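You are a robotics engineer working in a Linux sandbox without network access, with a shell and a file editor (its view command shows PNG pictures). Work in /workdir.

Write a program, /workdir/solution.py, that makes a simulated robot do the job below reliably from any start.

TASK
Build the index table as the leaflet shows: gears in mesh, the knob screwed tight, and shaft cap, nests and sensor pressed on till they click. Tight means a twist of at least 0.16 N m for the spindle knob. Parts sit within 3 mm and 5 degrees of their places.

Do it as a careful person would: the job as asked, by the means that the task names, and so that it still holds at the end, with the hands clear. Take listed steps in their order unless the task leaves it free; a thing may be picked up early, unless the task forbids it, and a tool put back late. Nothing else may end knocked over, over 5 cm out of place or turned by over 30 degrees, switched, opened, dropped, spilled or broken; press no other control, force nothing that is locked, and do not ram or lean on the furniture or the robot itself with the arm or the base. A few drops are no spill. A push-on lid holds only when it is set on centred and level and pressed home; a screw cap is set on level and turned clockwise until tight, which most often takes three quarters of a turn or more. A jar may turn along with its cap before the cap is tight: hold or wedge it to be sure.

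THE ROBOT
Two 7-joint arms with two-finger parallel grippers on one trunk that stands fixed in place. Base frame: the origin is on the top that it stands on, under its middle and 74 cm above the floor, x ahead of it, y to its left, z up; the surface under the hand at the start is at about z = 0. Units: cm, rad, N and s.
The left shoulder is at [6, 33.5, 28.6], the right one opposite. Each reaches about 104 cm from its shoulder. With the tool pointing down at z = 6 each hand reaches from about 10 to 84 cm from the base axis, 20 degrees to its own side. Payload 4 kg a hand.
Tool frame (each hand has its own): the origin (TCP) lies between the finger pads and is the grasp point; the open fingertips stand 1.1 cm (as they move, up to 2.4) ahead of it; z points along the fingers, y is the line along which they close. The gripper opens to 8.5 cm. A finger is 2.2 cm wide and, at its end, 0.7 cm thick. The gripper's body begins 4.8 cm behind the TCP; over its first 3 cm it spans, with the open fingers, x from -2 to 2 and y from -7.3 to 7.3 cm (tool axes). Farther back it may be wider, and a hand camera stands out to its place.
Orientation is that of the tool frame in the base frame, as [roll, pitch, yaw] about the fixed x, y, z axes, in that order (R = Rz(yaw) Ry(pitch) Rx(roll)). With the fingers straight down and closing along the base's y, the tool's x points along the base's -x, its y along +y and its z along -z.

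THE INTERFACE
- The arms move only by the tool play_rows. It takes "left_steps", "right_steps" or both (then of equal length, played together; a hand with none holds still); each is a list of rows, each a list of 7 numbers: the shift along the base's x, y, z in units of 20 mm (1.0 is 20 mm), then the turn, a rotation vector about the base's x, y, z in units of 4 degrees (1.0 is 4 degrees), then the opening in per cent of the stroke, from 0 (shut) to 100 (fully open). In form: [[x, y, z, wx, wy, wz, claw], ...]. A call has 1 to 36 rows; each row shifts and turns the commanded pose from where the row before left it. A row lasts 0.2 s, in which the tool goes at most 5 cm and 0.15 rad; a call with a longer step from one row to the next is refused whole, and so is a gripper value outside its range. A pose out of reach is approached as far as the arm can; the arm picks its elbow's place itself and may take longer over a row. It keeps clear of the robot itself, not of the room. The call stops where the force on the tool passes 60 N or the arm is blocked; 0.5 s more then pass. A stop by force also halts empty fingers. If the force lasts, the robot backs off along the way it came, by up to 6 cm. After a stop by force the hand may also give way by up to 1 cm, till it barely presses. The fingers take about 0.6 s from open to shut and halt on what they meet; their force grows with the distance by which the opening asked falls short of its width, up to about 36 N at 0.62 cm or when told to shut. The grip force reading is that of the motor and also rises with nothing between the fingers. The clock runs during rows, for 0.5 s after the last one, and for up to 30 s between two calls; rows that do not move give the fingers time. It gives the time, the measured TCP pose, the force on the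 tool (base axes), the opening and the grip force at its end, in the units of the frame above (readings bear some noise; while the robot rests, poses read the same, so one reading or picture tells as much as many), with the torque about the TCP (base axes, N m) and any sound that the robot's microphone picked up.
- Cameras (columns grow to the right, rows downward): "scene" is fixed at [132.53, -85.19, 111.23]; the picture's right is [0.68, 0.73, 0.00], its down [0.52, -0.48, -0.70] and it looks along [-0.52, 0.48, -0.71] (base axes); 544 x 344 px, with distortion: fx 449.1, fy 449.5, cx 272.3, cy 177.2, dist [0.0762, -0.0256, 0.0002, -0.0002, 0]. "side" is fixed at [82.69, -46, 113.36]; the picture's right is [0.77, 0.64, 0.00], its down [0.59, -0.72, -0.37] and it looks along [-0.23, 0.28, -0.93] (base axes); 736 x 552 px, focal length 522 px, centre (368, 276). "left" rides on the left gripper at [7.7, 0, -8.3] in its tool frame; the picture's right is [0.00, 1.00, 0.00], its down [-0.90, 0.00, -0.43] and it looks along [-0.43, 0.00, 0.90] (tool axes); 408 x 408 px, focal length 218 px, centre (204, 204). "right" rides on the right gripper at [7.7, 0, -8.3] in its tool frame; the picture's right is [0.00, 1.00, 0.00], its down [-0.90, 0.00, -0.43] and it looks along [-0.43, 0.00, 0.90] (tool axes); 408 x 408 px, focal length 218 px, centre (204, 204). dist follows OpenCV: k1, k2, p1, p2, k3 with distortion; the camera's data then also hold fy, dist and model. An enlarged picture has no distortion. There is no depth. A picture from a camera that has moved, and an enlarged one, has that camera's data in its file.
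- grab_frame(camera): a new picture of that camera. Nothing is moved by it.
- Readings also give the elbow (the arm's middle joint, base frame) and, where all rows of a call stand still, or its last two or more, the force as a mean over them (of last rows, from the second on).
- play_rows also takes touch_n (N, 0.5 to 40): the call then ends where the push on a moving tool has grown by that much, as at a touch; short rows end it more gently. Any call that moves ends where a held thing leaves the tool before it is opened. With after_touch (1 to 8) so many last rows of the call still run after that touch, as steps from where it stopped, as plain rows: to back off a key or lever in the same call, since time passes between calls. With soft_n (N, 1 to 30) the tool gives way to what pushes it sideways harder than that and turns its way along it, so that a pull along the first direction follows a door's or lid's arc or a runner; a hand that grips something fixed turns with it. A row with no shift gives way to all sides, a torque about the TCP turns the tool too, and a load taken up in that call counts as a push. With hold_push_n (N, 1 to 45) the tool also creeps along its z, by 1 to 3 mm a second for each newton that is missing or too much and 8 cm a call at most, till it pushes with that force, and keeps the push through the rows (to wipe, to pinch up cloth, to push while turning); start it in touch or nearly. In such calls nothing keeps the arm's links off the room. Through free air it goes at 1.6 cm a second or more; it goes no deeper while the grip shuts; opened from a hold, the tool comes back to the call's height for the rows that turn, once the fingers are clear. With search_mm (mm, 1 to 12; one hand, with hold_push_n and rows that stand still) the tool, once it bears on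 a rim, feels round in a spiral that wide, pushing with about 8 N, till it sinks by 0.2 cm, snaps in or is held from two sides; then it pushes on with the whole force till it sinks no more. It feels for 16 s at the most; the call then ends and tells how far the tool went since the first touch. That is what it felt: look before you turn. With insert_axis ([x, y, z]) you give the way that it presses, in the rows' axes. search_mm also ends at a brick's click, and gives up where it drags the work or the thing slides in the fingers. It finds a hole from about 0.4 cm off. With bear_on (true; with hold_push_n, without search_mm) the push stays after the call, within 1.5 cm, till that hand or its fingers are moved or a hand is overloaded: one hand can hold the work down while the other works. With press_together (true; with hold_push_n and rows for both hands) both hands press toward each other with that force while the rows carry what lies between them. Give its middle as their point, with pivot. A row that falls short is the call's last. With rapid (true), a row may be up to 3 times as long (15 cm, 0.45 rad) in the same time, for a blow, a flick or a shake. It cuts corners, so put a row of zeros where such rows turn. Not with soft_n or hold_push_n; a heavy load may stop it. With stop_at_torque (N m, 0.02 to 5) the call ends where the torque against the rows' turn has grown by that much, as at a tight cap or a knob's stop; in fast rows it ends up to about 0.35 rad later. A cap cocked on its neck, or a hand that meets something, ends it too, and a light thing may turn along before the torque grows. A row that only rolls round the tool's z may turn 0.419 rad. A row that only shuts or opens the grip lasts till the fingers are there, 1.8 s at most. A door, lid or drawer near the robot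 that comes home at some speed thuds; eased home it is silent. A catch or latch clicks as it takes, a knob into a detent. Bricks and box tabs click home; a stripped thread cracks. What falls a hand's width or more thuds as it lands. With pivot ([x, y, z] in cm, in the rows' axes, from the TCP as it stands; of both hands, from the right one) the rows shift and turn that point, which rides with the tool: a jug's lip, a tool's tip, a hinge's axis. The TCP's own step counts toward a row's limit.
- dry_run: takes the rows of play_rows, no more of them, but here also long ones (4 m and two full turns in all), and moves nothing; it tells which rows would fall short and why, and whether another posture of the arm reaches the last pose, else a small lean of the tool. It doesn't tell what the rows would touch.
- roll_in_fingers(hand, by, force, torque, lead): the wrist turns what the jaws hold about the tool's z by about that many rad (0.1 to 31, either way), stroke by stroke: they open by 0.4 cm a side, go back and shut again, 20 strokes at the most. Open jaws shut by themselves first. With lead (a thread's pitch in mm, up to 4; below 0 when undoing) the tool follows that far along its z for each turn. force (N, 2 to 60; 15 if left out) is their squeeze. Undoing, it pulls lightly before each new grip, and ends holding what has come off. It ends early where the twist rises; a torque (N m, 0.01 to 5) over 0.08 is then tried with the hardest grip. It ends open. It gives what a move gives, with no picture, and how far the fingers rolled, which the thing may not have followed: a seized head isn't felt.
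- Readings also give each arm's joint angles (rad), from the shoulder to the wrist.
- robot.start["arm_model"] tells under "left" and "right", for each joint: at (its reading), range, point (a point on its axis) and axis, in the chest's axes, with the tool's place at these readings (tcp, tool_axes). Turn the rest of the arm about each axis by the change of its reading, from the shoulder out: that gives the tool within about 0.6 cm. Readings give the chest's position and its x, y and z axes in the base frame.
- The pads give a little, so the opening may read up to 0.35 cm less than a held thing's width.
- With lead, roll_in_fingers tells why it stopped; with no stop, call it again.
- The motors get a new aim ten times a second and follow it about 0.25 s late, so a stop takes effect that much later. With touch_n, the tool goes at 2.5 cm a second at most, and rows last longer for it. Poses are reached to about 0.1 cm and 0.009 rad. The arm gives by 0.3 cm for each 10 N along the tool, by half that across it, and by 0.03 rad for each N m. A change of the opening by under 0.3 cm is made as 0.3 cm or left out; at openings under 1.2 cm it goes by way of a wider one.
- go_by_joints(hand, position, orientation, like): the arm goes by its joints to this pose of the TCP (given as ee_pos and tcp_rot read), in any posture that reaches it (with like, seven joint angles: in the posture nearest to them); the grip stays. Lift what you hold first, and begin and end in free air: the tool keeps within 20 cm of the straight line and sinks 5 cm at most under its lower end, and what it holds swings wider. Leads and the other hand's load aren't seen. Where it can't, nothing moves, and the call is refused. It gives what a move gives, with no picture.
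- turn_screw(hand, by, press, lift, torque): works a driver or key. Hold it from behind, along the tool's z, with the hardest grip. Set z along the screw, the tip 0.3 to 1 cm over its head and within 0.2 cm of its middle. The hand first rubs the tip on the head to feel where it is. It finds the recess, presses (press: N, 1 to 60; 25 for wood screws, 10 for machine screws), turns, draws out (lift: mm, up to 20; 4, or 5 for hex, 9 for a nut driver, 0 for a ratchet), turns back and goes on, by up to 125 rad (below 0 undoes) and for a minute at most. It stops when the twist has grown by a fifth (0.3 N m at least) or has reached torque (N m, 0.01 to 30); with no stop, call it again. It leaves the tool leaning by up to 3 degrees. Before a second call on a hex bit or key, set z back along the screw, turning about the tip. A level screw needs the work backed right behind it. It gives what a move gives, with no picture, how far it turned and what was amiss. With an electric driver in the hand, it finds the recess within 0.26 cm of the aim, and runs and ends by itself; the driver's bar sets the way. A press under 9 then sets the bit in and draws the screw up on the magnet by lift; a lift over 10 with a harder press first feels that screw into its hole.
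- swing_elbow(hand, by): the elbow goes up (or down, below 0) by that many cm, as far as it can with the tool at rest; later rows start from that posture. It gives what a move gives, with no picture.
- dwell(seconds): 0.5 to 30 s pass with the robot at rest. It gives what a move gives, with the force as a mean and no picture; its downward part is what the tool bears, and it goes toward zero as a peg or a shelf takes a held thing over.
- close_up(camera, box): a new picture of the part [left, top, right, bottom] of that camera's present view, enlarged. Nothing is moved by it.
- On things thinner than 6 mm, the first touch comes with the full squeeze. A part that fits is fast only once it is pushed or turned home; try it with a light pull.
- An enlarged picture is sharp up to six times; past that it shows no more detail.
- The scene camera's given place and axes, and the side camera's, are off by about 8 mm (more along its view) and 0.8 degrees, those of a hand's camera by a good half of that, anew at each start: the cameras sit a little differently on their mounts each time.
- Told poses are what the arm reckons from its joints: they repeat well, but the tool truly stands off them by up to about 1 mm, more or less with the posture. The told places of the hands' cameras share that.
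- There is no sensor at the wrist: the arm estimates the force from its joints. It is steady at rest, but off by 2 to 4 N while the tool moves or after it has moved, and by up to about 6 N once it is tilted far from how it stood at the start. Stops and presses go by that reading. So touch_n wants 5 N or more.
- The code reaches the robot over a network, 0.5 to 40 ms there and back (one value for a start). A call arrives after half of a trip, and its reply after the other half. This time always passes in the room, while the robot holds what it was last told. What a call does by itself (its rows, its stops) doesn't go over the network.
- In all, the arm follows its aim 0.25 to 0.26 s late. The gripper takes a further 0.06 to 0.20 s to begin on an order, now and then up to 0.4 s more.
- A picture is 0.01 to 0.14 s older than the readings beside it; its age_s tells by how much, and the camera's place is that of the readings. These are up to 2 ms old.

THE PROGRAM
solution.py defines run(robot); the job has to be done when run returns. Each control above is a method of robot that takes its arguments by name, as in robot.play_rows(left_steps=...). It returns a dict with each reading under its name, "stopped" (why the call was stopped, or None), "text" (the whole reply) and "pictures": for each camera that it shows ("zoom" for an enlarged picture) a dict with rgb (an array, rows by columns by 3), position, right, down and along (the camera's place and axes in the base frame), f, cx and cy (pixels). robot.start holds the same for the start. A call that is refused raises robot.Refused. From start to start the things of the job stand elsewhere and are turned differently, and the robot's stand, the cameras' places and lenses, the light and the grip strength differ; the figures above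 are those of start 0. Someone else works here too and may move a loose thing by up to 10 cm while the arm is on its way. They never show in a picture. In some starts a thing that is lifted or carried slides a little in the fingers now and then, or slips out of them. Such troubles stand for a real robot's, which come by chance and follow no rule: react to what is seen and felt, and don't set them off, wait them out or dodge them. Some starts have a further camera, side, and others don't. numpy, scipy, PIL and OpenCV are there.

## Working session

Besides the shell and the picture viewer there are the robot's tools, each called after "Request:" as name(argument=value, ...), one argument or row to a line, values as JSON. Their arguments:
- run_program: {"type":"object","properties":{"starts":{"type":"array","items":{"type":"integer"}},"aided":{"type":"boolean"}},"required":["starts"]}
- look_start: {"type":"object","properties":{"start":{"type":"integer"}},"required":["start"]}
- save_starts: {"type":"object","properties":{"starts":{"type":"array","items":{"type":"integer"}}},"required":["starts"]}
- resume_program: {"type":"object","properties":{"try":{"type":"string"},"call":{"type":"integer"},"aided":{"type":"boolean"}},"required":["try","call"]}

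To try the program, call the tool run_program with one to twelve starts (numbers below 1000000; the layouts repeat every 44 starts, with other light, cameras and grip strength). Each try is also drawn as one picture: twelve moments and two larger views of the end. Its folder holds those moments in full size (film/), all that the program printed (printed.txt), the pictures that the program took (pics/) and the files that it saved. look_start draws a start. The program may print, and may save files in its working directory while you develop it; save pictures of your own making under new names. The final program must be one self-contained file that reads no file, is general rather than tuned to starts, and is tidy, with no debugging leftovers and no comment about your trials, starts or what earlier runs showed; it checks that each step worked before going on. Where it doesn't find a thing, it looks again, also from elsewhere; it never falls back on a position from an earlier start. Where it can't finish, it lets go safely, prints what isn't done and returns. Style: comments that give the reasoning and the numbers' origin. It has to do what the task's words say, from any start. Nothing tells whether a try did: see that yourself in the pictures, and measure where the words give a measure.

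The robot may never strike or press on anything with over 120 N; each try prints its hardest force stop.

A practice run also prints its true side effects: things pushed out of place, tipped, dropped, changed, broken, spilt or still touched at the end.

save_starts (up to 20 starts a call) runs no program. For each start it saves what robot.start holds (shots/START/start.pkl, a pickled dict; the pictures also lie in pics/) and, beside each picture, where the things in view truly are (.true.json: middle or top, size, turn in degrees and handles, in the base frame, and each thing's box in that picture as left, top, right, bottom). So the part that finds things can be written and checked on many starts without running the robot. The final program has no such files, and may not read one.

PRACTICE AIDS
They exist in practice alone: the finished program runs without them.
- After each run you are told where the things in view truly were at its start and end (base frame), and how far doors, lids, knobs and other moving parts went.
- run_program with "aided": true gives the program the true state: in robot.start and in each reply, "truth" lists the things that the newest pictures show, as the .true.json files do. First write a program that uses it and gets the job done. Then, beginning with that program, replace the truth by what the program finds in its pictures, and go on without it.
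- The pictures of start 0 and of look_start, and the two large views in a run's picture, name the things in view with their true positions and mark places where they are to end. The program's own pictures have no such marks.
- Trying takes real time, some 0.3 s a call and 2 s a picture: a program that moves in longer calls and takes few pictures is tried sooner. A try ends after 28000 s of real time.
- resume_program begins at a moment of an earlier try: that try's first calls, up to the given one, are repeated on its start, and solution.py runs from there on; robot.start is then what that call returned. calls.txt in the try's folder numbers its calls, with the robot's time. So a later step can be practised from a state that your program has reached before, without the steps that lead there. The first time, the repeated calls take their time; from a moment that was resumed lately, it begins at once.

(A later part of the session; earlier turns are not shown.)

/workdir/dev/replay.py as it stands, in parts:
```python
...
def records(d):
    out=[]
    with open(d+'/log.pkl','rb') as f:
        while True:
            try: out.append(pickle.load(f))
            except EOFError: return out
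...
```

```bash
cd /workdir; for s in 153 162; do echo "=== $s"; grep -n "DROP\|TRUTH\|TROUBLE\|STEP\|Traceback\|blob" runs/023_start$s/dev.txt | cut -c1-220 | head -42; done;  for s in 154 155 156 157 158 160 161; do echo "=== $s"; grep  "DROP\|TRUTH\|TROUBLE\|Traceback" runs/023_start$s/dev.txt | cut -c1-160 | head -42; done; echo; grep -v search_top runs/023_start163/dev.txt | sed -n 16,24p
```

```text
=== 153
3:  blob #30 red [53.79 38.88] w 15.7 -> ('index disc', array([54.23, 38.17]), np.float64(40.6), 0)
4:  blob #31 grey [21.04 33.09] w 4.6 -> ('nest', array([21.3 , 33.22]), np.float64(0.0), 0)
5:  blob #32 yellow [22.51 24.41] w 4.5 -> ('small gear', array([22.61, 24.35]), np.float64(3.0), 0)
6:  blob #33 yellow [27.51  6.93] w 2.8 -> ('collar', array([27.04,  6.76]), np.float64(0.0), 0)
7:  blob #34 grey [31.74  2.72] w 2.4 -> ('spindle knob', array([31.8 ,  2.97]), np.float64(-0.0), 0)
8:  blob #35 grey [ 9.8  35.26] w 2.0 -> None
9:  blob #38 grey [42.48 61.97] w 4.7 -> ('nest', array([42.64, 61.72]), np.float64(0.0), 0)
10:  blob #39 grey [69.52 45.83] w 4.6 -> ('nest', array([69.38, 45.74]), np.float64(-0.0), 0)
11:  blob #40 grey [73.43 53.17] w 4.4 -> ('nest', array([73.31, 52.88]), np.float64(0.0), 0)
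12:  blob #43 grey [ 17.53 -16.58] w 13.1 -> ('large gear', array([ 17.4, -16.5]), np.float64(87.3), 0)
13:  blob #44 grey [ 35.01 -11.23] w 4.1 -> ('bearing', array([ 35.03, -11.19]), np.float64(0.0), 0)
14:  blob #45 teal [14.62  0.55] w 2.2 -> ('position sensor', array([14.81, -0.06]), np.float64(-0.0), 0)
15:  blob #46 grey [ 1.87 30.42] w 2.1 -> None
16:  blob #47 blue [20.5   9.93] w 1.8 -> ('shaft cap', array([20.52,  9.95]), np.float64(0.0), 0)
17:STEP bearing t 89.9
18:DROPS [np.int64(1), np.int64(2), np.int64(6)]
21:STEP large gear t 123.6
22:DROP #74 large gear off 0.0 at [-0.01  0.  ]
23:   TRUTH [-0.1   0.07  6.6 ] tilt 0
24:  TROUBLE dropped
25:STEP large gear t 146.4
27:STEP small gear t 146.4
29:DROP #93 small gear off 8.0 at [ 8.33 -7.85]
30:   TRUTH [ 8.31 -9.05  2.  ] tilt 90
31:  TROUBLE dropped
32:STEP small gear t 184.2
39:  blob #109 yellow [23.63 24.06] w 4.3 -> None
47:  blob #119 yellow [23.67 24.02] w 4.8 -> None
48:  blob #120 grey [ 50.1  -21.99] w 3.4 -> None
49:  blob #121 grey [ 47.   -18.18] w 2.7 -> None
50:  blob #122 grey [ 44.19 -14.51] w 1.6 -> None
63:  blob #140 yellow [23.3  23.98] w 4.9 -> ('small gear', array([24.55, 23.8 ]), np.float64(137.2), 92)
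64:  blob #141 grey [ 43.52 -16.86] w 3.8 -> None
65:  blob #142 grey [ 41.85 -13.88] w 1.5 -> None
66:  blob #142 grey [ 40.74 -12.02] w 1.3 -> None
67:  blob #142 grey [ 39.55 -10.11] w 1.3 -> None
68:  TROUBLE no arm can take the small gear
69:STEP small gear t 291.7
70:  TROUBLE the small gear has to be taken another way
71:STEP small gear t 319.4
72:  TROUBLE no arm can take the small gear
73:STEP small gear t 319.4
=== 162
3:  blob #30 red [27.65 -0.88] w 15.8 -> ('index disc', array([27.19, -1.64]), np.float64(31.5), 0)
4:  blob #31 grey [ 60.89 -35.36] w 8.5 -> None
5:  blob #32 yellow [ 53.68 -28.6 ] w 4.5 -> ('small gear', array([ 53.56, -28.56]), np.float64(9.9), 0)
6:  blob #33 grey [ 17.24 -31.26] w 4.2 -> ('nest', array([ 17.78, -30.67]), np.float64(0.0), 0)
7:  blob #34 grey [ -0.91 -13.91] w 3.5 -> ('nest', array([ -1.15, -13.1 ]), np.float64(0.0), 0)
8:  blob #35 yellow [ 29.46 -38.34] w 3.5 -> ('collar', array([ 29.37, -38.55]), np.float64(-0.0), 0)
9:  blob #36 grey [ 51.15 -18.99] w 3.0 -> ('spindle knob', array([ 50.28, -18.52]), np.float64(0.0), 0)
10:  blob #37 blue [ 47.78 -11.5 ] w 1.9 -> ('shaft cap', array([ 47.77, -11.53]), np.float64(-0.0), 0)
11:  blob #40 grey [ 64.58 -36.64] w 11.4 -> None
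12:  blob #41 grey [ 42.11 -38.4 ] w 3.6 -> ('bearing', array([ 42.14, -38.49]), np.float64(-0.0), 0)
13:  blob #42 teal [ 50.34 -39.31] w 2.5 -> ('position sensor', array([ 49.47, -37.85]), np.float64(-0.0), 0)
14:  blob #45 grey [14.45 11.75] w 5.0 -> ('nest', array([14.52, 11.65]), np.float64(-0.0), 0)
15:  blob #46 grey [ 14.46 -21.27] w 4.2 -> ('nest', array([ 14.61, -21.23]), np.float64(0.0), 0)
16:  blob #49 grey [ 7.81 29.21] w 4.0 -> None
17:  blob #50 grey [43.35 17.39] w 2.7 -> None
18:  blob #53 grey [ 64.73 -36.84] w 11.4 -> None
19:  blob #56 grey [ 9.11 29.66] w 3.4 -> None
20:  blob #56 grey [ 6.75 28.51] w 1.1 -> None
21:  blob #61 grey [ 64.92 -36.49] w 11.6 -> ('large gear', array([ 65.04, -36.98]), np.float64(54.2), 0)
22:STEP bearing t 110.3
23:DROPS [np.int64(2), np.int64(3), np.int64(11)]
26:STEP large gear t 137.6
31:STEP small gear t 168.2
33:DROP #103 small gear off 11.0 at [16.38  6.13]
34:   TRUTH [16.4   6.19  0.7 ] tilt 0
35:  TROUBLE dropped
36:STEP small gear t 188.7
42:  blob #118 yellow [ 49.62 -27.93] w 3.7 -> ('small gear', array([ 49.33, -27.69]), np.float64(5.4), 0)
46:STEP shaft cap t 243.0
48:DROP #145 shaft cap off 0.0 at [ 7.25 -0.02]
49:   TRUTH [7.27 0.33 6.3 ] tilt 33
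50:  TROUBLE dropped
51:STEP shaft cap t 267.7
85:  blob #191 grey [ 10.47 -32.68] w 1.4 -> None
117:  blob #240 grey [ 9.06 29.09] w 1.3 -> None
141:  blob #269 grey [ 91.21 -29.04] w 3.4 -> None
148:  TROUBLE the shaft cap can't be found
149:STEP shaft cap t 445.5
163:  blob #296 grey [ 10.38 -34.48] w 2.1 -> None
179:  blob #314 blue [ 67.71 -80.5 ] w 1.7 -> None
187:  blob #323 grey [36.34 31.78] w 1.5 -> None
188:  blob #324 grey [36.36 28.86] w 1.5 -> None
=== 154
DROPS [np.int64(3), np.int64(5), np.int64(9)]
DROP #106 shaft cap off 8.0 at [14.81 -2.76]
   TRUTH [ 21.89 -14.5    0.9 ] tilt 90
  TROUBLE dropped
DROP #208 collar off 8.0 at [-8.   -0.13]
   TRUTH [-15.84  -0.42   0.5 ] tilt 180
  TROUBLE dropped
DROP #333 nest off 11.0 at [ 5.79 -3.63]
   TRUTH [ 6.   -3.65  8.7 ] tilt 0
   TRUTH [-13.19 -17.12   0.9 ] tilt 0
   TRUTH [ 0.69 -5.26  8.7 ] tilt 0
   TRUTH [5.3  0.74 8.7 ] tilt 0
  TROUBLE dropped
=== 155
DROPS [np.int64(0), np.int64(5), np.int64(7)]
DROP #60 bearing off 11.0 at [10.8   2.08]
   TRUTH [10.77  2.02  3.5 ] tilt 0
  TROUBLE dropped
DROP #177 collar off 8.0 at [ 7.7  -2.13]
   TRUTH [ 16.93 -11.2    0.5 ] tilt 180
  TROUBLE dropped
DROP #243 nest off 11.0 at [-5.68 -0.82]
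   TRUTH [-26.9  -22.57   0.9 ] tilt 0
   TRUTH [-10.27 -12.02   0.9 ] tilt 0
   TRUTH [-29.97 -12.76   0.9 ] tilt 0
   TRUTH [-5.64 -3.13  9.8 ] tilt 79
  TROUBLE dropped
  TROUBLE the fingers didn't get the nest
  TROUBLE the nest has to be taken another way
=== 156
DROPS [np.int64(0), np.int64(2), np.int64(7)]
DROP #81 bearing off 5.0 at [-2.37 -4.28]
   TRUTH [-2.2  -4.39  3.5 ] tilt 0
  TROUBLE dropped
DROP #173 small gear off 8.0 at [ 0.08 -3.43]
   TRUTH [ 0.2  -3.88  5.5 ] tilt 1
  TROUBLE dropped
DROP #304 nest off 11.0 at [-10.95  -5.98]
   TRUTH [-34.18 -18.14   0.9 ] tilt 0
   TRUTH [-19.1   -5.81   0.9 ] tilt 0
   TRUTH [-17.47 -26.91   0.9 ] tilt 0
   TRUTH [-40.44  17.05   0.9 ] tilt 0
  TROUBLE dropped
=== 157
  TROUBLE the fingers didn't get the bearing
DROPS [np.int64(3), np.int64(5), np.int64(9)]
DROP #143 shaft cap off 0.0 at [ 7.29 -0.01]
   TRUTH [ 4.52 -1.76  5.5 ] tilt 180
  TROUBLE dropped
  TROUBLE the right arm was stopped on its way: stopped (right hand): the held thing left the tool; the commanded pose is now the measured one
  TROUBLE the collar can't be made out in the fingers
DROP #417 nest off 8.0 at [-1.89  3.37]
   TRUTH [-2.17  3.17  9.5 ] tilt 25
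   TRUTH [-0.2  -5.24  8.7 ] tilt 0
   TRUTH [-5.38  0.18  8.7 ] tilt 0
   TRUTH [-21.96 -22.66   0.9 ] tilt 0
  TROUBLE dropped
  TROUBLE no arm can take the nest
  TROUBLE no arm can take the nest
  TROUBLE no arm can take the position sensor
  TROUBLE the left arm finds no free way
  TROUBLE the left arm was stopped on its way: stopped (left hand): the held thing left the tool; the commanded pose is now the measured one
=== 158
  TROUBLE the fingers didn't get the bearing
DROPS [np.int64(2), np.int64(3), np.int64(9)]
DROP #116 small gear off 0.0 at [ 7.17 -0.06]
   TRUTH [7.23 0.   4.5 ] tilt 0
  TROUBLE dropped
DROP #136 shaft cap off 11.0 at [18.26 -0.87]
   TRUTH [18.33 -0.89  0.7 ] tilt 0
  TROUBLE dropped
DROP #276 nest off 11.0 at [-10.18   1.3 ]
   TRUTH [-0.16 -5.2   8.7 ] tilt 0
   TRUTH [-21.56 -13.22   0.9 ] tilt 0
   TRUTH [-16.57   1.38   0.9 ] tilt 180
   TRUTH [5.23 0.   8.7 ] tilt 0
  TROUBLE dropped
  TROUBLE the nest isn't where it was
  TROUBLE the nest isn't where it was
=== 160
DROPS [np.int64(2), np.int64(3), np.int64(11)]
  TROUBLE the left arm was stopped on its way: stopped (left hand): the held thing left the tool; the commanded pose is now the measured one
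  TROUBLE the right hand was stopped on its way up
DROP #171 small gear off 11.0 at [-0.26 -7.86]
   TRUTH [-0.34 -7.89  3.7 ] tilt 0
  TROUBLE dropped
DROP #222 shaft cap off 0.0 at [ 7.31 -0.  ]
   TRUTH [15.86 -0.76  0.7 ] tilt 180
  TROUBLE dropped
DROP #463 position sensor off 2.5 at [-9.58 -4.74]
   TRUTH [-13.98  -6.12   0.9 ] tilt 90
  TROUBLE dropped
  TROUBLE the right arm was stopped on its way: stopped (right hand): the held thing left the tool; the commanded pose is now the measured one
=== 161
DROPS [np.int64(2), np.int64(3), np.int64(9)]
  TROUBLE the large gear has to be taken another way
DROP #95 small gear off 11.0 at [17.47  4.17]
   TRUTH [17.83  6.12  1.6 ] tilt 29
  TROUBLE dropped
  TROUBLE the small gear isn't where it was
  TROUBLE the right arm finds no free way
  TROUBLE the small gear isn't where it was
  TROUBLE no arm can take the small gear
  TROUBLE the small gear isn't where it was
  TROUBLE the small gear isn't where it was
  TROUBLE the small gear isn't where it was
  TROUBLE the small gear has to be taken another way
  TROUBLE the small gear has to be taken another way
  TROUBLE the small gear has to be taken another way
  TROUBLE the small gear has to be taken another way
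  TROUBLE the small gear has to be taken another way
DROP #438 shaft cap off 5.0 at [11.24 -2.94]
   TRUTH [  7.44 -14.75   0.7 ] tilt 0
  TROUBLE dropped
DROP #598 nest off 2.5 at [-2.49  5.63]
   TRUTH [5.1  0.03 8.7 ] tilt 0
   TRUTH [-0.2  -5.27  8.7 ] tilt 0
   TRUTH [-2.54  5.68  8.7 ] tilt 0
   TRUTH [ -8.32 -17.51   0.9 ] tilt 0
  TROUBLE dropped
  TROUBLE no arm reaches the place of the nest
  TROUBLE no arm reaches the place of the nest

  blob #46 grey [ 7.15 28.15] w 1.6 -> None
  blob #46 grey [ 1.9  30.43] w 1.2 -> None
STEP bearing t 82.6
  TROUBLE the fingers didn't get the bearing
STEP bearing t 109.9
  blob #60 grey [15.59 15.13] w 3.4 -> ('bearing', array([15.42, 15.25]), np.float64(-0.0), 0)
DROPS [np.int64(4), np.int64(5), np.int64(6)]
   hold #71 right [ 0.03  0.04 -0.05] [-0.16 -0.15  0.01] gap 3.57
   match_seated #76 [-0.02  0.    0.01] fit 0.82
```

View /workdir/runs/023_start153/film.png

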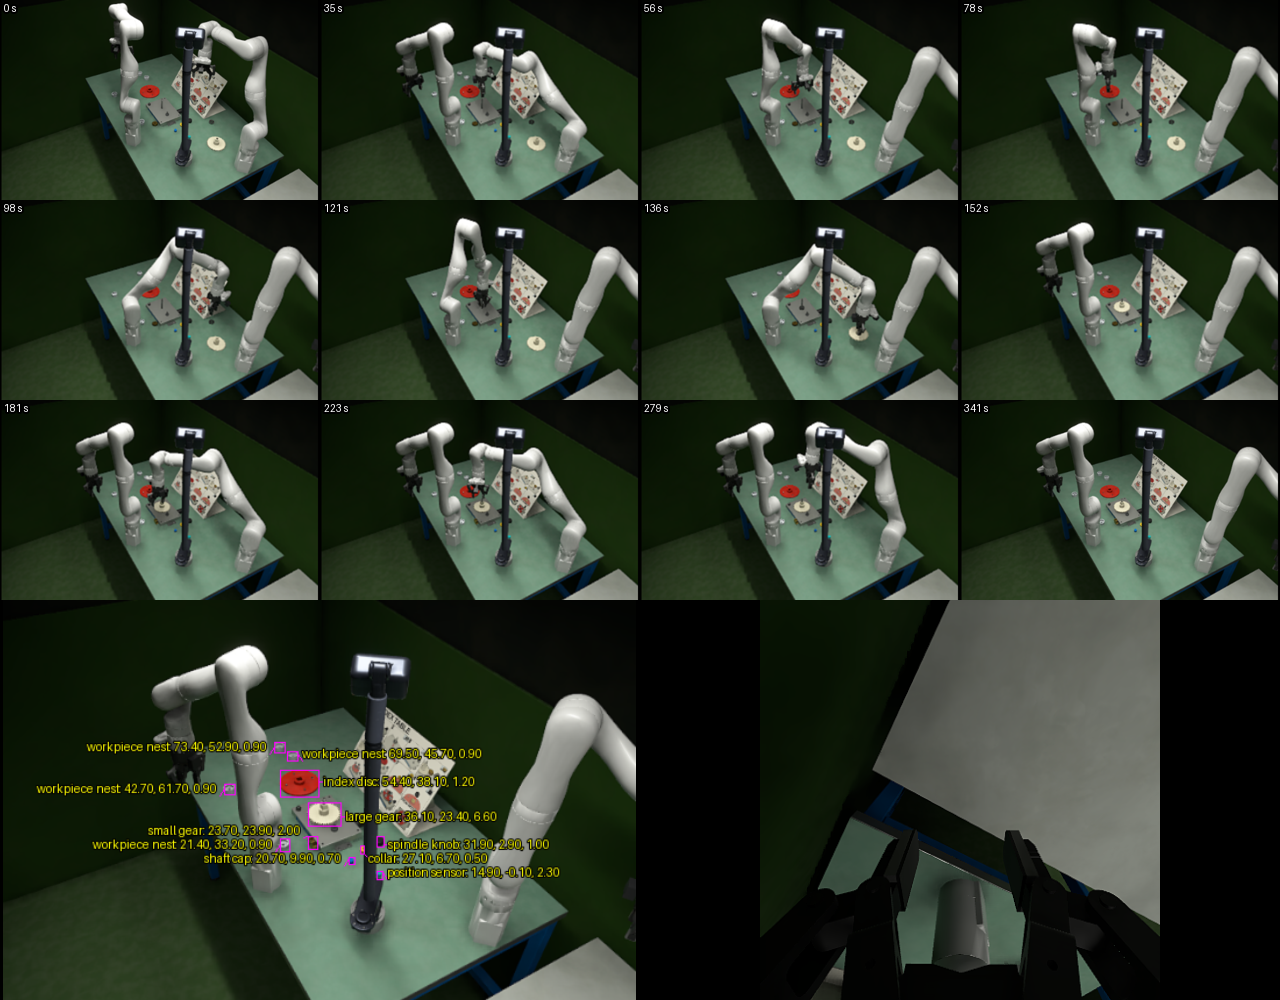

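```bash
cd /workdir; cat dev/slips.py; cd dev; OMP_NUM_THREADS=1 timeout 550 python slips.py 02 2>&1 | tail -50
```

```text
import sys,glob,numpy as np
from replay import records
np.set_printoptions(precision=1,suppress=True,linewidth=200)
for d in sorted(p[:-8] for a in sys.argv[1:] for p in glob.glob('../runs/%s*/log.pkl'%a)):
    L=[x for x in records(d) if not isinstance(x[2],str)]; g=None
    for i,(n,k,r) in enumerate(L):
        s=k.get('hand') or ('left' if 'left_steps' in k else 'right'); rows=k.get(s+'_steps',[])
        if len(rows)==1 and rows[0][6]==0: g=(r['time'],np.array(r[s+'_ee_pos']),r[s+'_finger_gap'])
        if 'left the tool' in (r.get('stopped') or '') : print(d[8:],i,n[:5],'dt %.1f'%(r['time']-g[0]),'gap',g[2],'from',g[1],'moved',np.array(r[s+'_ee_pos'])-g[1])
022_start142 84 play_ dt 1.9 gap 3.4 from [92.2  1.4  3.7] moved [-6.6  2.4  9.1]
022_start144 240 play_ dt 1.5 gap 4.0 from [15.6 68.1  2.7] moved [-0. -0.  9.]
022_start144 333 go_by dt 5.1 gap 3.97 from [ 7.9 42.7  2.9] moved [11.9  7.7 11.4]
022_start146 342 go_by dt 8.3 gap 1.79 from [ 11.3 -22.9   4.9] moved [-0.2 36.7  9. ]
022_start147 67 play_ dt 1.3 gap 3.35 from [ 93.3 -15.    3.7] moved [-0.  -0.1  6.5]
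022_start147 126 go_by dt 3.3 gap 3.93 from [ 18.4 -15.4   2.4] moved [14.3 -1.9 11.3]
023_start157 205 go_by dt 6.1 gap 1.76 from [ 45.8 -40.5   2.6] moved [-15.8  41.8  19.3]
023_start157 283 go_by dt 3.4 gap 3.2 from [24.6 55.5  2.5] moved [ 3.7 -6.6 10.7]
023_start157 519 go_by dt 18.9 gap 1.8 from [13.2 -2.4  4.9] moved [  2.5 -10.8   9. ]
023_start160 70 go_by dt 8.3 gap 3.57 from [38.2 24.8  2.5] moved [ 0.5 -6.2 28.3]
023_start160 137 play_ dt 1.4 gap 3.36 from [ 55.8 -35.9   3.7] moved [0. 0. 9.]
023_start160 491 go_by dt 4.1 gap 1.8 from [ 18.  -13.2   2.8] moved [-0.5 10.2 24.7]
```

```bash
cd /workdir; grep -v "search_top.*\[\]$" runs/023_start161/dev.txt | sed -n 24,100p | cut -c1-200; cat dev/m2.py | head -60
```

```text
   hold #78 left [-0.12  0.12  0.12] [-0.05  0.48  0.12] gap 3.37
   #80 t=151.4 play_rows {'touch_n': 7} stopped in row 34 (left hand): the force on the tool changed by as much as was asked; the commanded pose now lies on the row's line, as far along as the tool go
   match_table #83 -0.1 fit 0.73
   match_seated #84 [-0.04 -0.06 -0.25] fit 0.81
STEP small gear t 154.3
   #93 t=171.7 play_rows {} heard: thud
DROP #95 small gear off 11.0 at [17.47  4.17]
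   TRUTH [17.83  6.12  1.6 ] tilt 29
  TROUBLE dropped
STEP small gear t 177.5
   match_table #101 8.0 fit 0.79
   match_seated #102 [ 0.14 -0.12  1.92] fit 0.00
   match_seated #104 [-0.09  0.11  1.46] fit 0.00
   match_seated #106 [-0.01  0.14 -0.62] fit 0.00
   match_seated #108 [0.09 0.11 2.13] fit 0.00
  blob #117 yellow [27.07  6.81] w 2.7 -> None
  blob #130 yellow [28.61  3.63] w 2.8 -> ('collar', array([28.37,  4.41]), np.float64(-0.0), 0)
  blob #131 yellow [27.34  7.15] w 2.7 -> None
  blob #131 grey [ 1.56 30.39] w 1.1 -> None
  blob #139 yellow [27.62  6.93] w 3.3 -> ('small gear', array([27.95,  6.9 ]), np.float64(-145.7), 34)
  blob #140 grey [ 34.35 -14.41] w 3.1 -> None
  blob #141 grey [ 38.2  -18.25] w 2.1 -> None
  blob #141 grey [ 42.38 -22.2 ] w 1.3 -> None
  TROUBLE the small gear isn't where it was
STEP small gear t 316.7
  blob #152 yellow [27.26  6.62] w 4.0 -> None
  blob #157 yellow [27.55  6.39] w 3.4 -> None
  blob #158 grey [  6.37 -28.59] w 1.5 -> None
  blob #171 yellow [27.68  6.7 ] w 3.8 -> None
  blob #171 grey [ 34.14 -14.24] w 1.4 -> None
  blob #171 grey [ 35.86 -15.92] w 1.4 -> None
  TROUBLE the right arm finds no free way
  blob #190 yellow [27.13  6.74] w 4.0 -> None
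  blob #191 grey [ 1.33 30.61] w 2.1 -> None
  blob #192 grey [ 34.95 -14.89] w 2.0 -> None
  blob #196 grey [ 35.41 -15.44] w 2.0 -> None
  blob #197 grey [ 37.5  -17.45] w 1.7 -> None
  blob #197 grey [ 33.76 -13.76] w 1.3 -> None
  blob #211 yellow [27.55  6.63] w 4.5 -> None
  blob #216 yellow [27.76  6.58] w 4.2 -> ('small gear', array([27.55,  6.75]), np.float64(0.0), 180)
  TROUBLE the small gear isn't where it was
STEP small gear t 513.5
  blob #227 yellow [27.54  6.94] w 3.9 -> None
  blob #231 yellow [27.19  6.58] w 3.5 -> None
  blob #238 yellow [26.59  6.3 ] w 4.5 -> None
  blob #244 yellow [27.79  6.43] w 3.0 -> None
  blob #245 grey [ 1.68 30.48] w 2.1 -> None
  blob #263 yellow [27.37  6.34] w 3.9 -> ('small gear', array([27.14,  6.56]), np.float64(-27.8), 14)
  TROUBLE no arm can take the small gear
STEP small gear t 616.3
  TROUBLE the small gear isn't where it was
STEP small gear t 653.1
  blob #273 yellow [28.46  6.41] w 4.3 -> None
  blob #279 yellow [27.42  6.46] w 3.5 -> None
  blob #287 yellow [27.75  7.41] w 1.8 -> None
  blob #293 yellow [27.6  6.7] w 3.7 -> None
   search_top #295 [28.37  4.41  1.05] [(array([28.66,  4.11,  1.05]), 3.1)]
  blob #303 grey [94.98 32.3 ] w 3.3 -> None
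  blob #304 yellow [26.81  6.72] w 3.0 -> None
  blob #305 grey [84.95 27.99] w 1.5 -> None
  TROUBLE the small gear isn't where it was
STEP small gear t 780.0
  blob #309 yellow [27.72  6.54] w 4.1 -> None
  blob #310 grey [94.75 32.26] w 3.2 -> None
  blob #311 grey [84.78 27.96] w 1.5 -> None
  blob #315 yellow [27.3   6.71] w 3.4 -> ('small gear', array([26.94,  7.03]), np.float64(-52.9), 29)
  TROUBLE the small gear isn't where it was
STEP small gear t 839.8
  blob #326 yellow [27.99  6.33] w 4.0 -> ('small gear', array([28.03,  6.01]), np.float64(131.0), 33)
  TROUBLE the small gear has to be taken another way
STEP small gear t 882.5
  TROUBLE the small gear has to be taken another way
STEP small gear t 903.2
  TROUBLE the small gear has to be taken another way
STEP small gear t 926.9
   #368 t=967.5 play_rows {'touch_n': 6} stopped in row 11 (right hand): the force on the tool changed by as much as was asked; the commanded pose now lies on the row's line, as far along as the tool 
STEP small gear t 970.2
import pickle,sys,cv2,numpy as np
import core as C
np.set_printoptions(precision=2,suppress=True,linewidth=200)
K={k.name:k for k in C.KINDS}
def mk(a):
    p=dict(a[0]); p['rgb']=cv2.imdecode(p['rgb'],1); return C.View(p,*a[1:])
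def ground(r,z): return r['eye']+r['ray']*(z-r['eye'][2])/r['ray'][2]
def draw(v,part,txt,S=300):
    im=(255*(v.rgb[...,::-1]/255)**.6).astype(np.uint8).copy()
    if part:
        w=v.place(part.wire,part.pose)
        for u in v.pixel(w[v.shown(w),0]): cv2.circle(im,(int(u[0]*16),int(u[1]*16)),14,(255,0,255),-1,cv2.LINE_AA,4)
    im=cv2.resize(im,(S,S),interpolation=cv2.INTER_AREA); cv2.putText(im,txt,(3,14),0,.42,(0,255,255),1); return im
def sheet(ims,cols=5,name='a.png'):
    ims=list(ims)
    while len(ims)%cols: ims.append(0*ims[0])
    cv2.imwrite(name,np.vstack([np.hstack(ims[i:i+cols]) for i in range(0,len(ims),cols)]))
if __name__=='__main__':
  ims=[]
  for r in pickle.load(open('ids/%s.pkl'%sys.argv[1],'rb')):
    if r['what']!='id' or r['n']<int(sys.argv[2]) or r['width']<float(sys.argv[3]): continue
    v=mk(r['close']); kind=K[r['wanted']]; rows=[]
    for level,yaw,tilt in [(0.8*kind.body[0][1],0,0),(0.8*kind.height,0,np.pi)]+[(kind.radius,k*np.pi/3,np.pi/2) for k in range(6)]:
        g=C.Part(kind,kind.resting(ground(r,level)*(1,1,0),yaw,tilt))
        p,fit=C.match_part(v,g,1+0.3*kind.radius+0.3*kind.height*bool(tilt))
        rows.append((v.support(p.wire,p.pose),v.sample(v.coloured(kind.colour),p.face()).mean(),C.stands_free(v,p),p))
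    print(r['n'],' | '.join('%.2f c%.1f f%d'%x[:3] for x in rows))
    b=max(rows,key=lambda x:x[0]); ims.append(draw(v,b[3],'%d %.2f c%.1f f%d t%d'%(r['n'],*b[:3],np.degrees(b[3].tilt))))
  sheet(ims)
```

```bash
cd /workdir/dev; cat m1.py; cat mont.py; cat replay.py; cat m7.py
```

```text
"""m1.py RUN : replays a run with its own build and dumps what identify and take looked at."""
import sys,os,numpy as np,pickle,importlib.util
os.environ['REPLAY']='1'
from replay import *
run=sys.argv[1]
spec=importlib.util.spec_from_file_location('sol','../runs/%s/solution.py'%run); S=importlib.util.module_from_spec(spec); sys.modules['sol']=S; spec.loader.exec_module(S)
S.log=lambda *a:None
out=[]; last={}
_view=S.Arm.view
def view(self,picture):
    v=_view(self,picture); v.args=(picture,self.mount.copy(),v.balls.copy(),[s.copy() for s in v.solids],None if self.bench_tint is None else self.bench_tint.copy()); last['v']=v; return v
S.Arm.view=view
def pack(a): p=dict(a[0]); p['rgb']=cv2.imencode('.png',p['rgb'])[1]; return (p,)+a[1:]
_id=S.identify
def identify(arm,v,colour,pixel,width):
    n=S._n[0]; p=_id(arm,v,colour,pixel,width)
    if S._n[0]>n:
        out.append(dict(what='id',run=run,n=S._n[0],close=pack(last['v'].args),eye=v.pose.at.copy(),ray=v.ray(pixel),colour=colour,width=width,
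            wanted=arm.bench.wanted and arm.bench.wanted.name,res=p and (p.kind.name,p.pose.at.copy(),p.pose.axes.copy())))
    return p
S.identify=identify
_mp=S.match_part
def mp(v,guess,half):
    r=_mp(v,guess,half)
    if half==0.8: out.append(dict(what='look',run=run,n=S._n[0],close=pack(v.args),guess=(guess.kind.name,guess.pose.at.copy(),guess.pose.axes.copy()),fit=r[1],res=(guess.kind.name,r[0].pose.at.copy(),r[0].pose.axes.copy())))
    return r
S.match_part=mp
_st=S.search_top
def st(arm,middle,radius):
    b=arm.bench; pl=lambda p:(p.at.copy(),p.axes.copy())
    d=dict(what='top',run=run,n=S._n[0]+1,middle=middle.copy(),radius=radius,plate=pl(b.plate),leaflet=pl(b.leaflet),loose=[(p.kind.name,*pl(p.pose)) for p in b.loose],filled=[S.SEATS.index(s) for s in b.filled],turn=b.turn,wanted=b.wanted.name,zooms=[])
    z=arm.zoom
    def zoom(*a): v=z(*a); d['zooms'].append(pack(v.args)); return v
    arm.zoom=zoom; n=len(b.loose)
    try: _st(arm,middle,radius)
    finally: del arm.zoom
    d['res']=[(p.kind.name,*pl(p.pose)) for p in b.loose[n:]]; out.append(d)
S.search_top=st
try: S.run(Robot('../runs/'+run))
except End as e: print(e)
os.makedirs('ids',exist_ok=True); pickle.dump(out,open('ids/%s.pkl'%run,'wb')); print(run,len(out))
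"""mont.py cols size RUN:call ... -> a.png"""
import sys,cv2,numpy as np
from replay import records,decode
cols,S=int(sys.argv[1]),int(sys.argv[2]); cache={}; ims=[]
for a in sys.argv[3:]:
    run,i=a.split(':')
    if run not in cache: cache[run]=[x for x in records('../runs/'+run) if not isinstance(x[2],str)]
    p=list(decode(cache[run][int(i)][2])['pictures'].values())[0]
    im=cv2.resize((255*(p['rgb'][...,::-1]/255)**.6).astype(np.uint8),(S,S),interpolation=cv2.INTER_AREA); cv2.putText(im,a[4:].replace('start',''),(3,14),0,.5,(0,255,255),1); ims.append(im)
while len(ims)%cols: ims.append(0*ims[0])
cv2.imwrite('a.png',np.vstack([np.hstack(ims[i:i+cols]) for i in range(0,len(ims),cols)]))
"""replay.py RUNDIR : runs the current solution.py against a recorded try (pictures drawn to dev/draw)."""
import sys,os,pickle,cv2,runpy,shutil,numpy as np
def records(d):
    out=[]
    with open(d+'/log.pkl','rb') as f:
        while True:
            try: out.append(pickle.load(f))
            except EOFError: return out
def decode(r):
    r=dict(r); r['pictures']={c:{**p,'rgb':cv2.imdecode(p['rgb'],1)} for c,p in r['pictures'].items()}; return r
class End(BaseException): pass
class Robot:
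    class Refused(Exception): pass
    def __init__(s,d): s.log=records(d); s.start=decode(s.log[0][2]); s.i=0
    def __getattr__(s,name):
        def f(**k):
            s.i+=1
            if s.i>=len(s.log): raise End('end of log')
            n,a,r=s.log[s.i]
            if n!=name: raise End(f'diverged at {s.i}: {name} instead of {n}')
            if isinstance(r,str): raise s.Refused(r)
            return decode(r)
        return f
if __name__=='__main__':
    os.environ['REPLAY']='1'
    if 'NODRAW' not in os.environ:
        D=os.environ['DRAW']=os.environ.get('DRAWDIR','/workdir/dev/draw'); shutil.rmtree(D,True); os.makedirs(D)
    try: runpy.run_path(sys.argv[2] if len(sys.argv)>2 else '/workdir/solution.py')['run'](Robot(sys.argv[1]))
    except End as e: print(e)
from m5 import *
import time
def ids():
    for f in sorted(glob.glob('ids/*.pkl')):
        for r in pickle.load(open(f,'rb')):
            if r['what']=='id': yield r
k,n=int(sys.argv[1]),int(sys.argv[2]); out=[]; seen=set()
for i,r in enumerate(ids()):
    if r['res'] and r['res'][2][2,2]>0.9: continue
    g=ground(r,1); key=(r['run'],round(g[0]/2),round(g[1]/2),r['colour'],tuple((r['eye']/8).round()))
    if key in seen: continue
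    seen.add(key)
    if len(seen)%n!=k or not r['wanted']: continue
    kind=K[r['wanted']]
    if not kind.hidden or kind.colour!=r['colour'] or not 0.9*kind.radius<r['width']<4*kind.radius+3: continue
    v=mk(r['close']); t=time.time()
    gs=[kind.resting(ground(r,kind.lift(t_) if t_ else 0.8*kind.height)*(1,1,0),y,t_) for y,t_ in C.WAYS]
    p,fit=C.match_best(v,gs,1+.3*(kind.radius+kind.height))
    halo=C.Pose(p.middle,v.pose.axes)(C.ring(kind.reach+0.3,0)[:,0]); bare=v.coloured('bench')|(v.smooth.max(-1)<C.DARK)
    free=(v.sample(bare,halo)&v.sees(halo)).mean()
    name='%s:%d'%(r['run'][9:],r['n'])
    print(name,kind.name,'old',r['res'] and int(np.degrees(np.arccos(np.clip(r['res'][2][2,2],-1,1)))),'fit %.2f ev %.0f tilt %.0f free %.2f'%(fit,ev(v,p),np.degrees(p.tilt),free),p.spot,'%.1fs'%(time.time()-t),flush=True)
    out.append((fit,free,draw(v,p,'%s %.2f t%.0f f%.1f'%(name,fit,np.degrees(p.tilt),free),230)))
pickle.dump(out,open('/tmp/m7_%d.pkl'%k,'wb'))
```

```bash
cd /workdir/dev; export OMP_NUM_THREADS=1; python mont.py 5 260 023_start161:{117,131,139,143,152,157,171,190,211,216,220,263,273,315,326,331,337,345,353,361} 
```

```text
Traceback (most recent call last):
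  File "/workdir/dev/mont.py", line 8, in <module>
    p=list(decode(cache[run][int(i)][2])['pictures'].values())[0]
      ~~~~~~~~~~~~~~~~~~~~~~~~~~~~~~~~~~~~~~~~~~~~~~~~~~~~~~~~^^^
IndexError: list index out of range
```

View /workdir/dev/a.png

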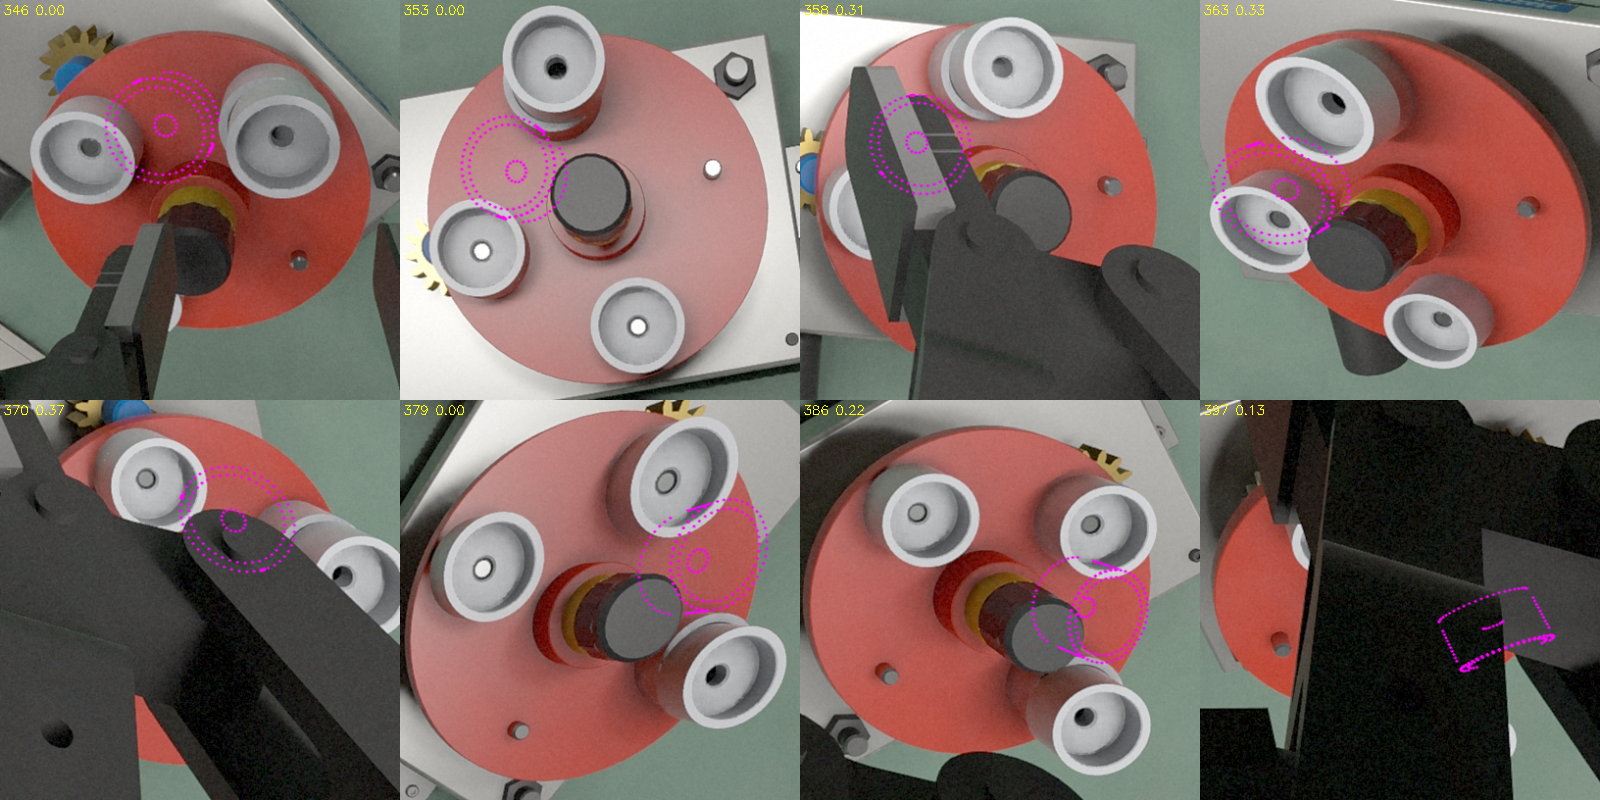

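```bash
cd /workdir/dev; export OMP_NUM_THREADS=1; python - <<'E'
from replay import records
L=[x for x in records('../runs/023_start161') if not isinstance(x[2],str)]
print([(i,x[0][:2]) for i,x in enumerate(L) if 95<i<372 and x[0] in('close_up',)])
E
sed -i 's/    p=list(decode(cache\[run\]\[int(i)\]\[2\])/    i=int(i)\n    while not cache[run][i][2]["pictures"]: i+=1\n    p=list(decode(cache[run][int(i)][2])/' mont.py;  python mont.py 5 260 023_start161:{117,131,139,152,157,171,190,211,216,263,273,315,326} 
```

```text
[(101, 'cl'), (102, 'cl'), (104, 'cl'), (106, 'cl'), (108, 'cl'), (110, 'cl'), (111, 'cl'), (112, 'cl'), (113, 'cl'), (114, 'cl'), (117, 'cl'), (118, 'cl'), (119, 'cl'), (120, 'cl'), (121, 'cl'), (124, 'cl'), (125, 'cl'), (130, 'cl'), (131, 'cl'), (132, 'cl'), (133, 'cl'), (134, 'cl'), (135, 'cl'), (136, 'cl'), (139, 'cl'), (140, 'cl'), (141, 'cl'), (149, 'cl'), (152, 'cl'), (153, 'cl'), (154, 'cl'), (157, 'cl'), (158, 'cl'), (159, 'cl'), (160, 'cl'), (161, 'cl'), (162, 'cl'), (165, 'cl'), (166, 'cl'), (167, 'cl'), (168, 'cl'), (171, 'cl'), (172, 'cl'), (173, 'cl'), (174, 'cl'), (177, 'cl'), (178, 'cl'), (179, 'cl'), (180, 'cl'), (182, 'cl'), (183, 'cl'), (184, 'cl'), (185, 'cl'), (190, 'cl'), (191, 'cl'), (192, 'cl'), (193, 'cl'), (196, 'cl'), (197, 'cl'), (200, 'cl'), (201, 'cl'), (205, 'cl'), (206, 'cl'), (207, 'cl'), (208, 'cl'), (211, 'cl'), (212, 'cl'), (213, 'cl'), (216, 'cl'), (224, 'cl'), (227, 'cl'), (228, 'cl'), (231, 'cl'), (232, 'cl'), (233, 'cl'), (234, 'cl'), (235, 'cl'), (238, 'cl'), (239, 'cl'), (240, 'cl'), (241, 'cl'), (244, 'cl'), (245, 'cl'), (246, 'cl'), (247, 'cl'), (248, 'cl'), (249, 'cl'), (252, 'cl'), (253, 'cl'), (256, 'cl'), (257, 'cl'), (260, 'cl'), (263, 'cl'), (270, 'cl'), (273, 'cl'), (274, 'cl'), (275, 'cl'), (276, 'cl'),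 (279, 'cl'), (280, 'cl'), (281, 'cl'), (282, 'cl'), (283, 'cl'), (284, 'cl'), (287, 'cl'), (288, 'cl'), (289, 'cl'), (290, 'cl'), (293, 'cl'), (294, 'cl'), (295, 'cl'), (303, 'cl'), (304, 'cl'), (305, 'cl'), (306, 'cl'), (309, 'cl'), (310, 'cl'), (311, 'cl'), (312, 'cl'), (315, 'cl'), (323, 'cl'), (326, 'cl'), (334, 'cl'), (343, 'cl'), (352, 'cl'), (361, 'cl')]
```

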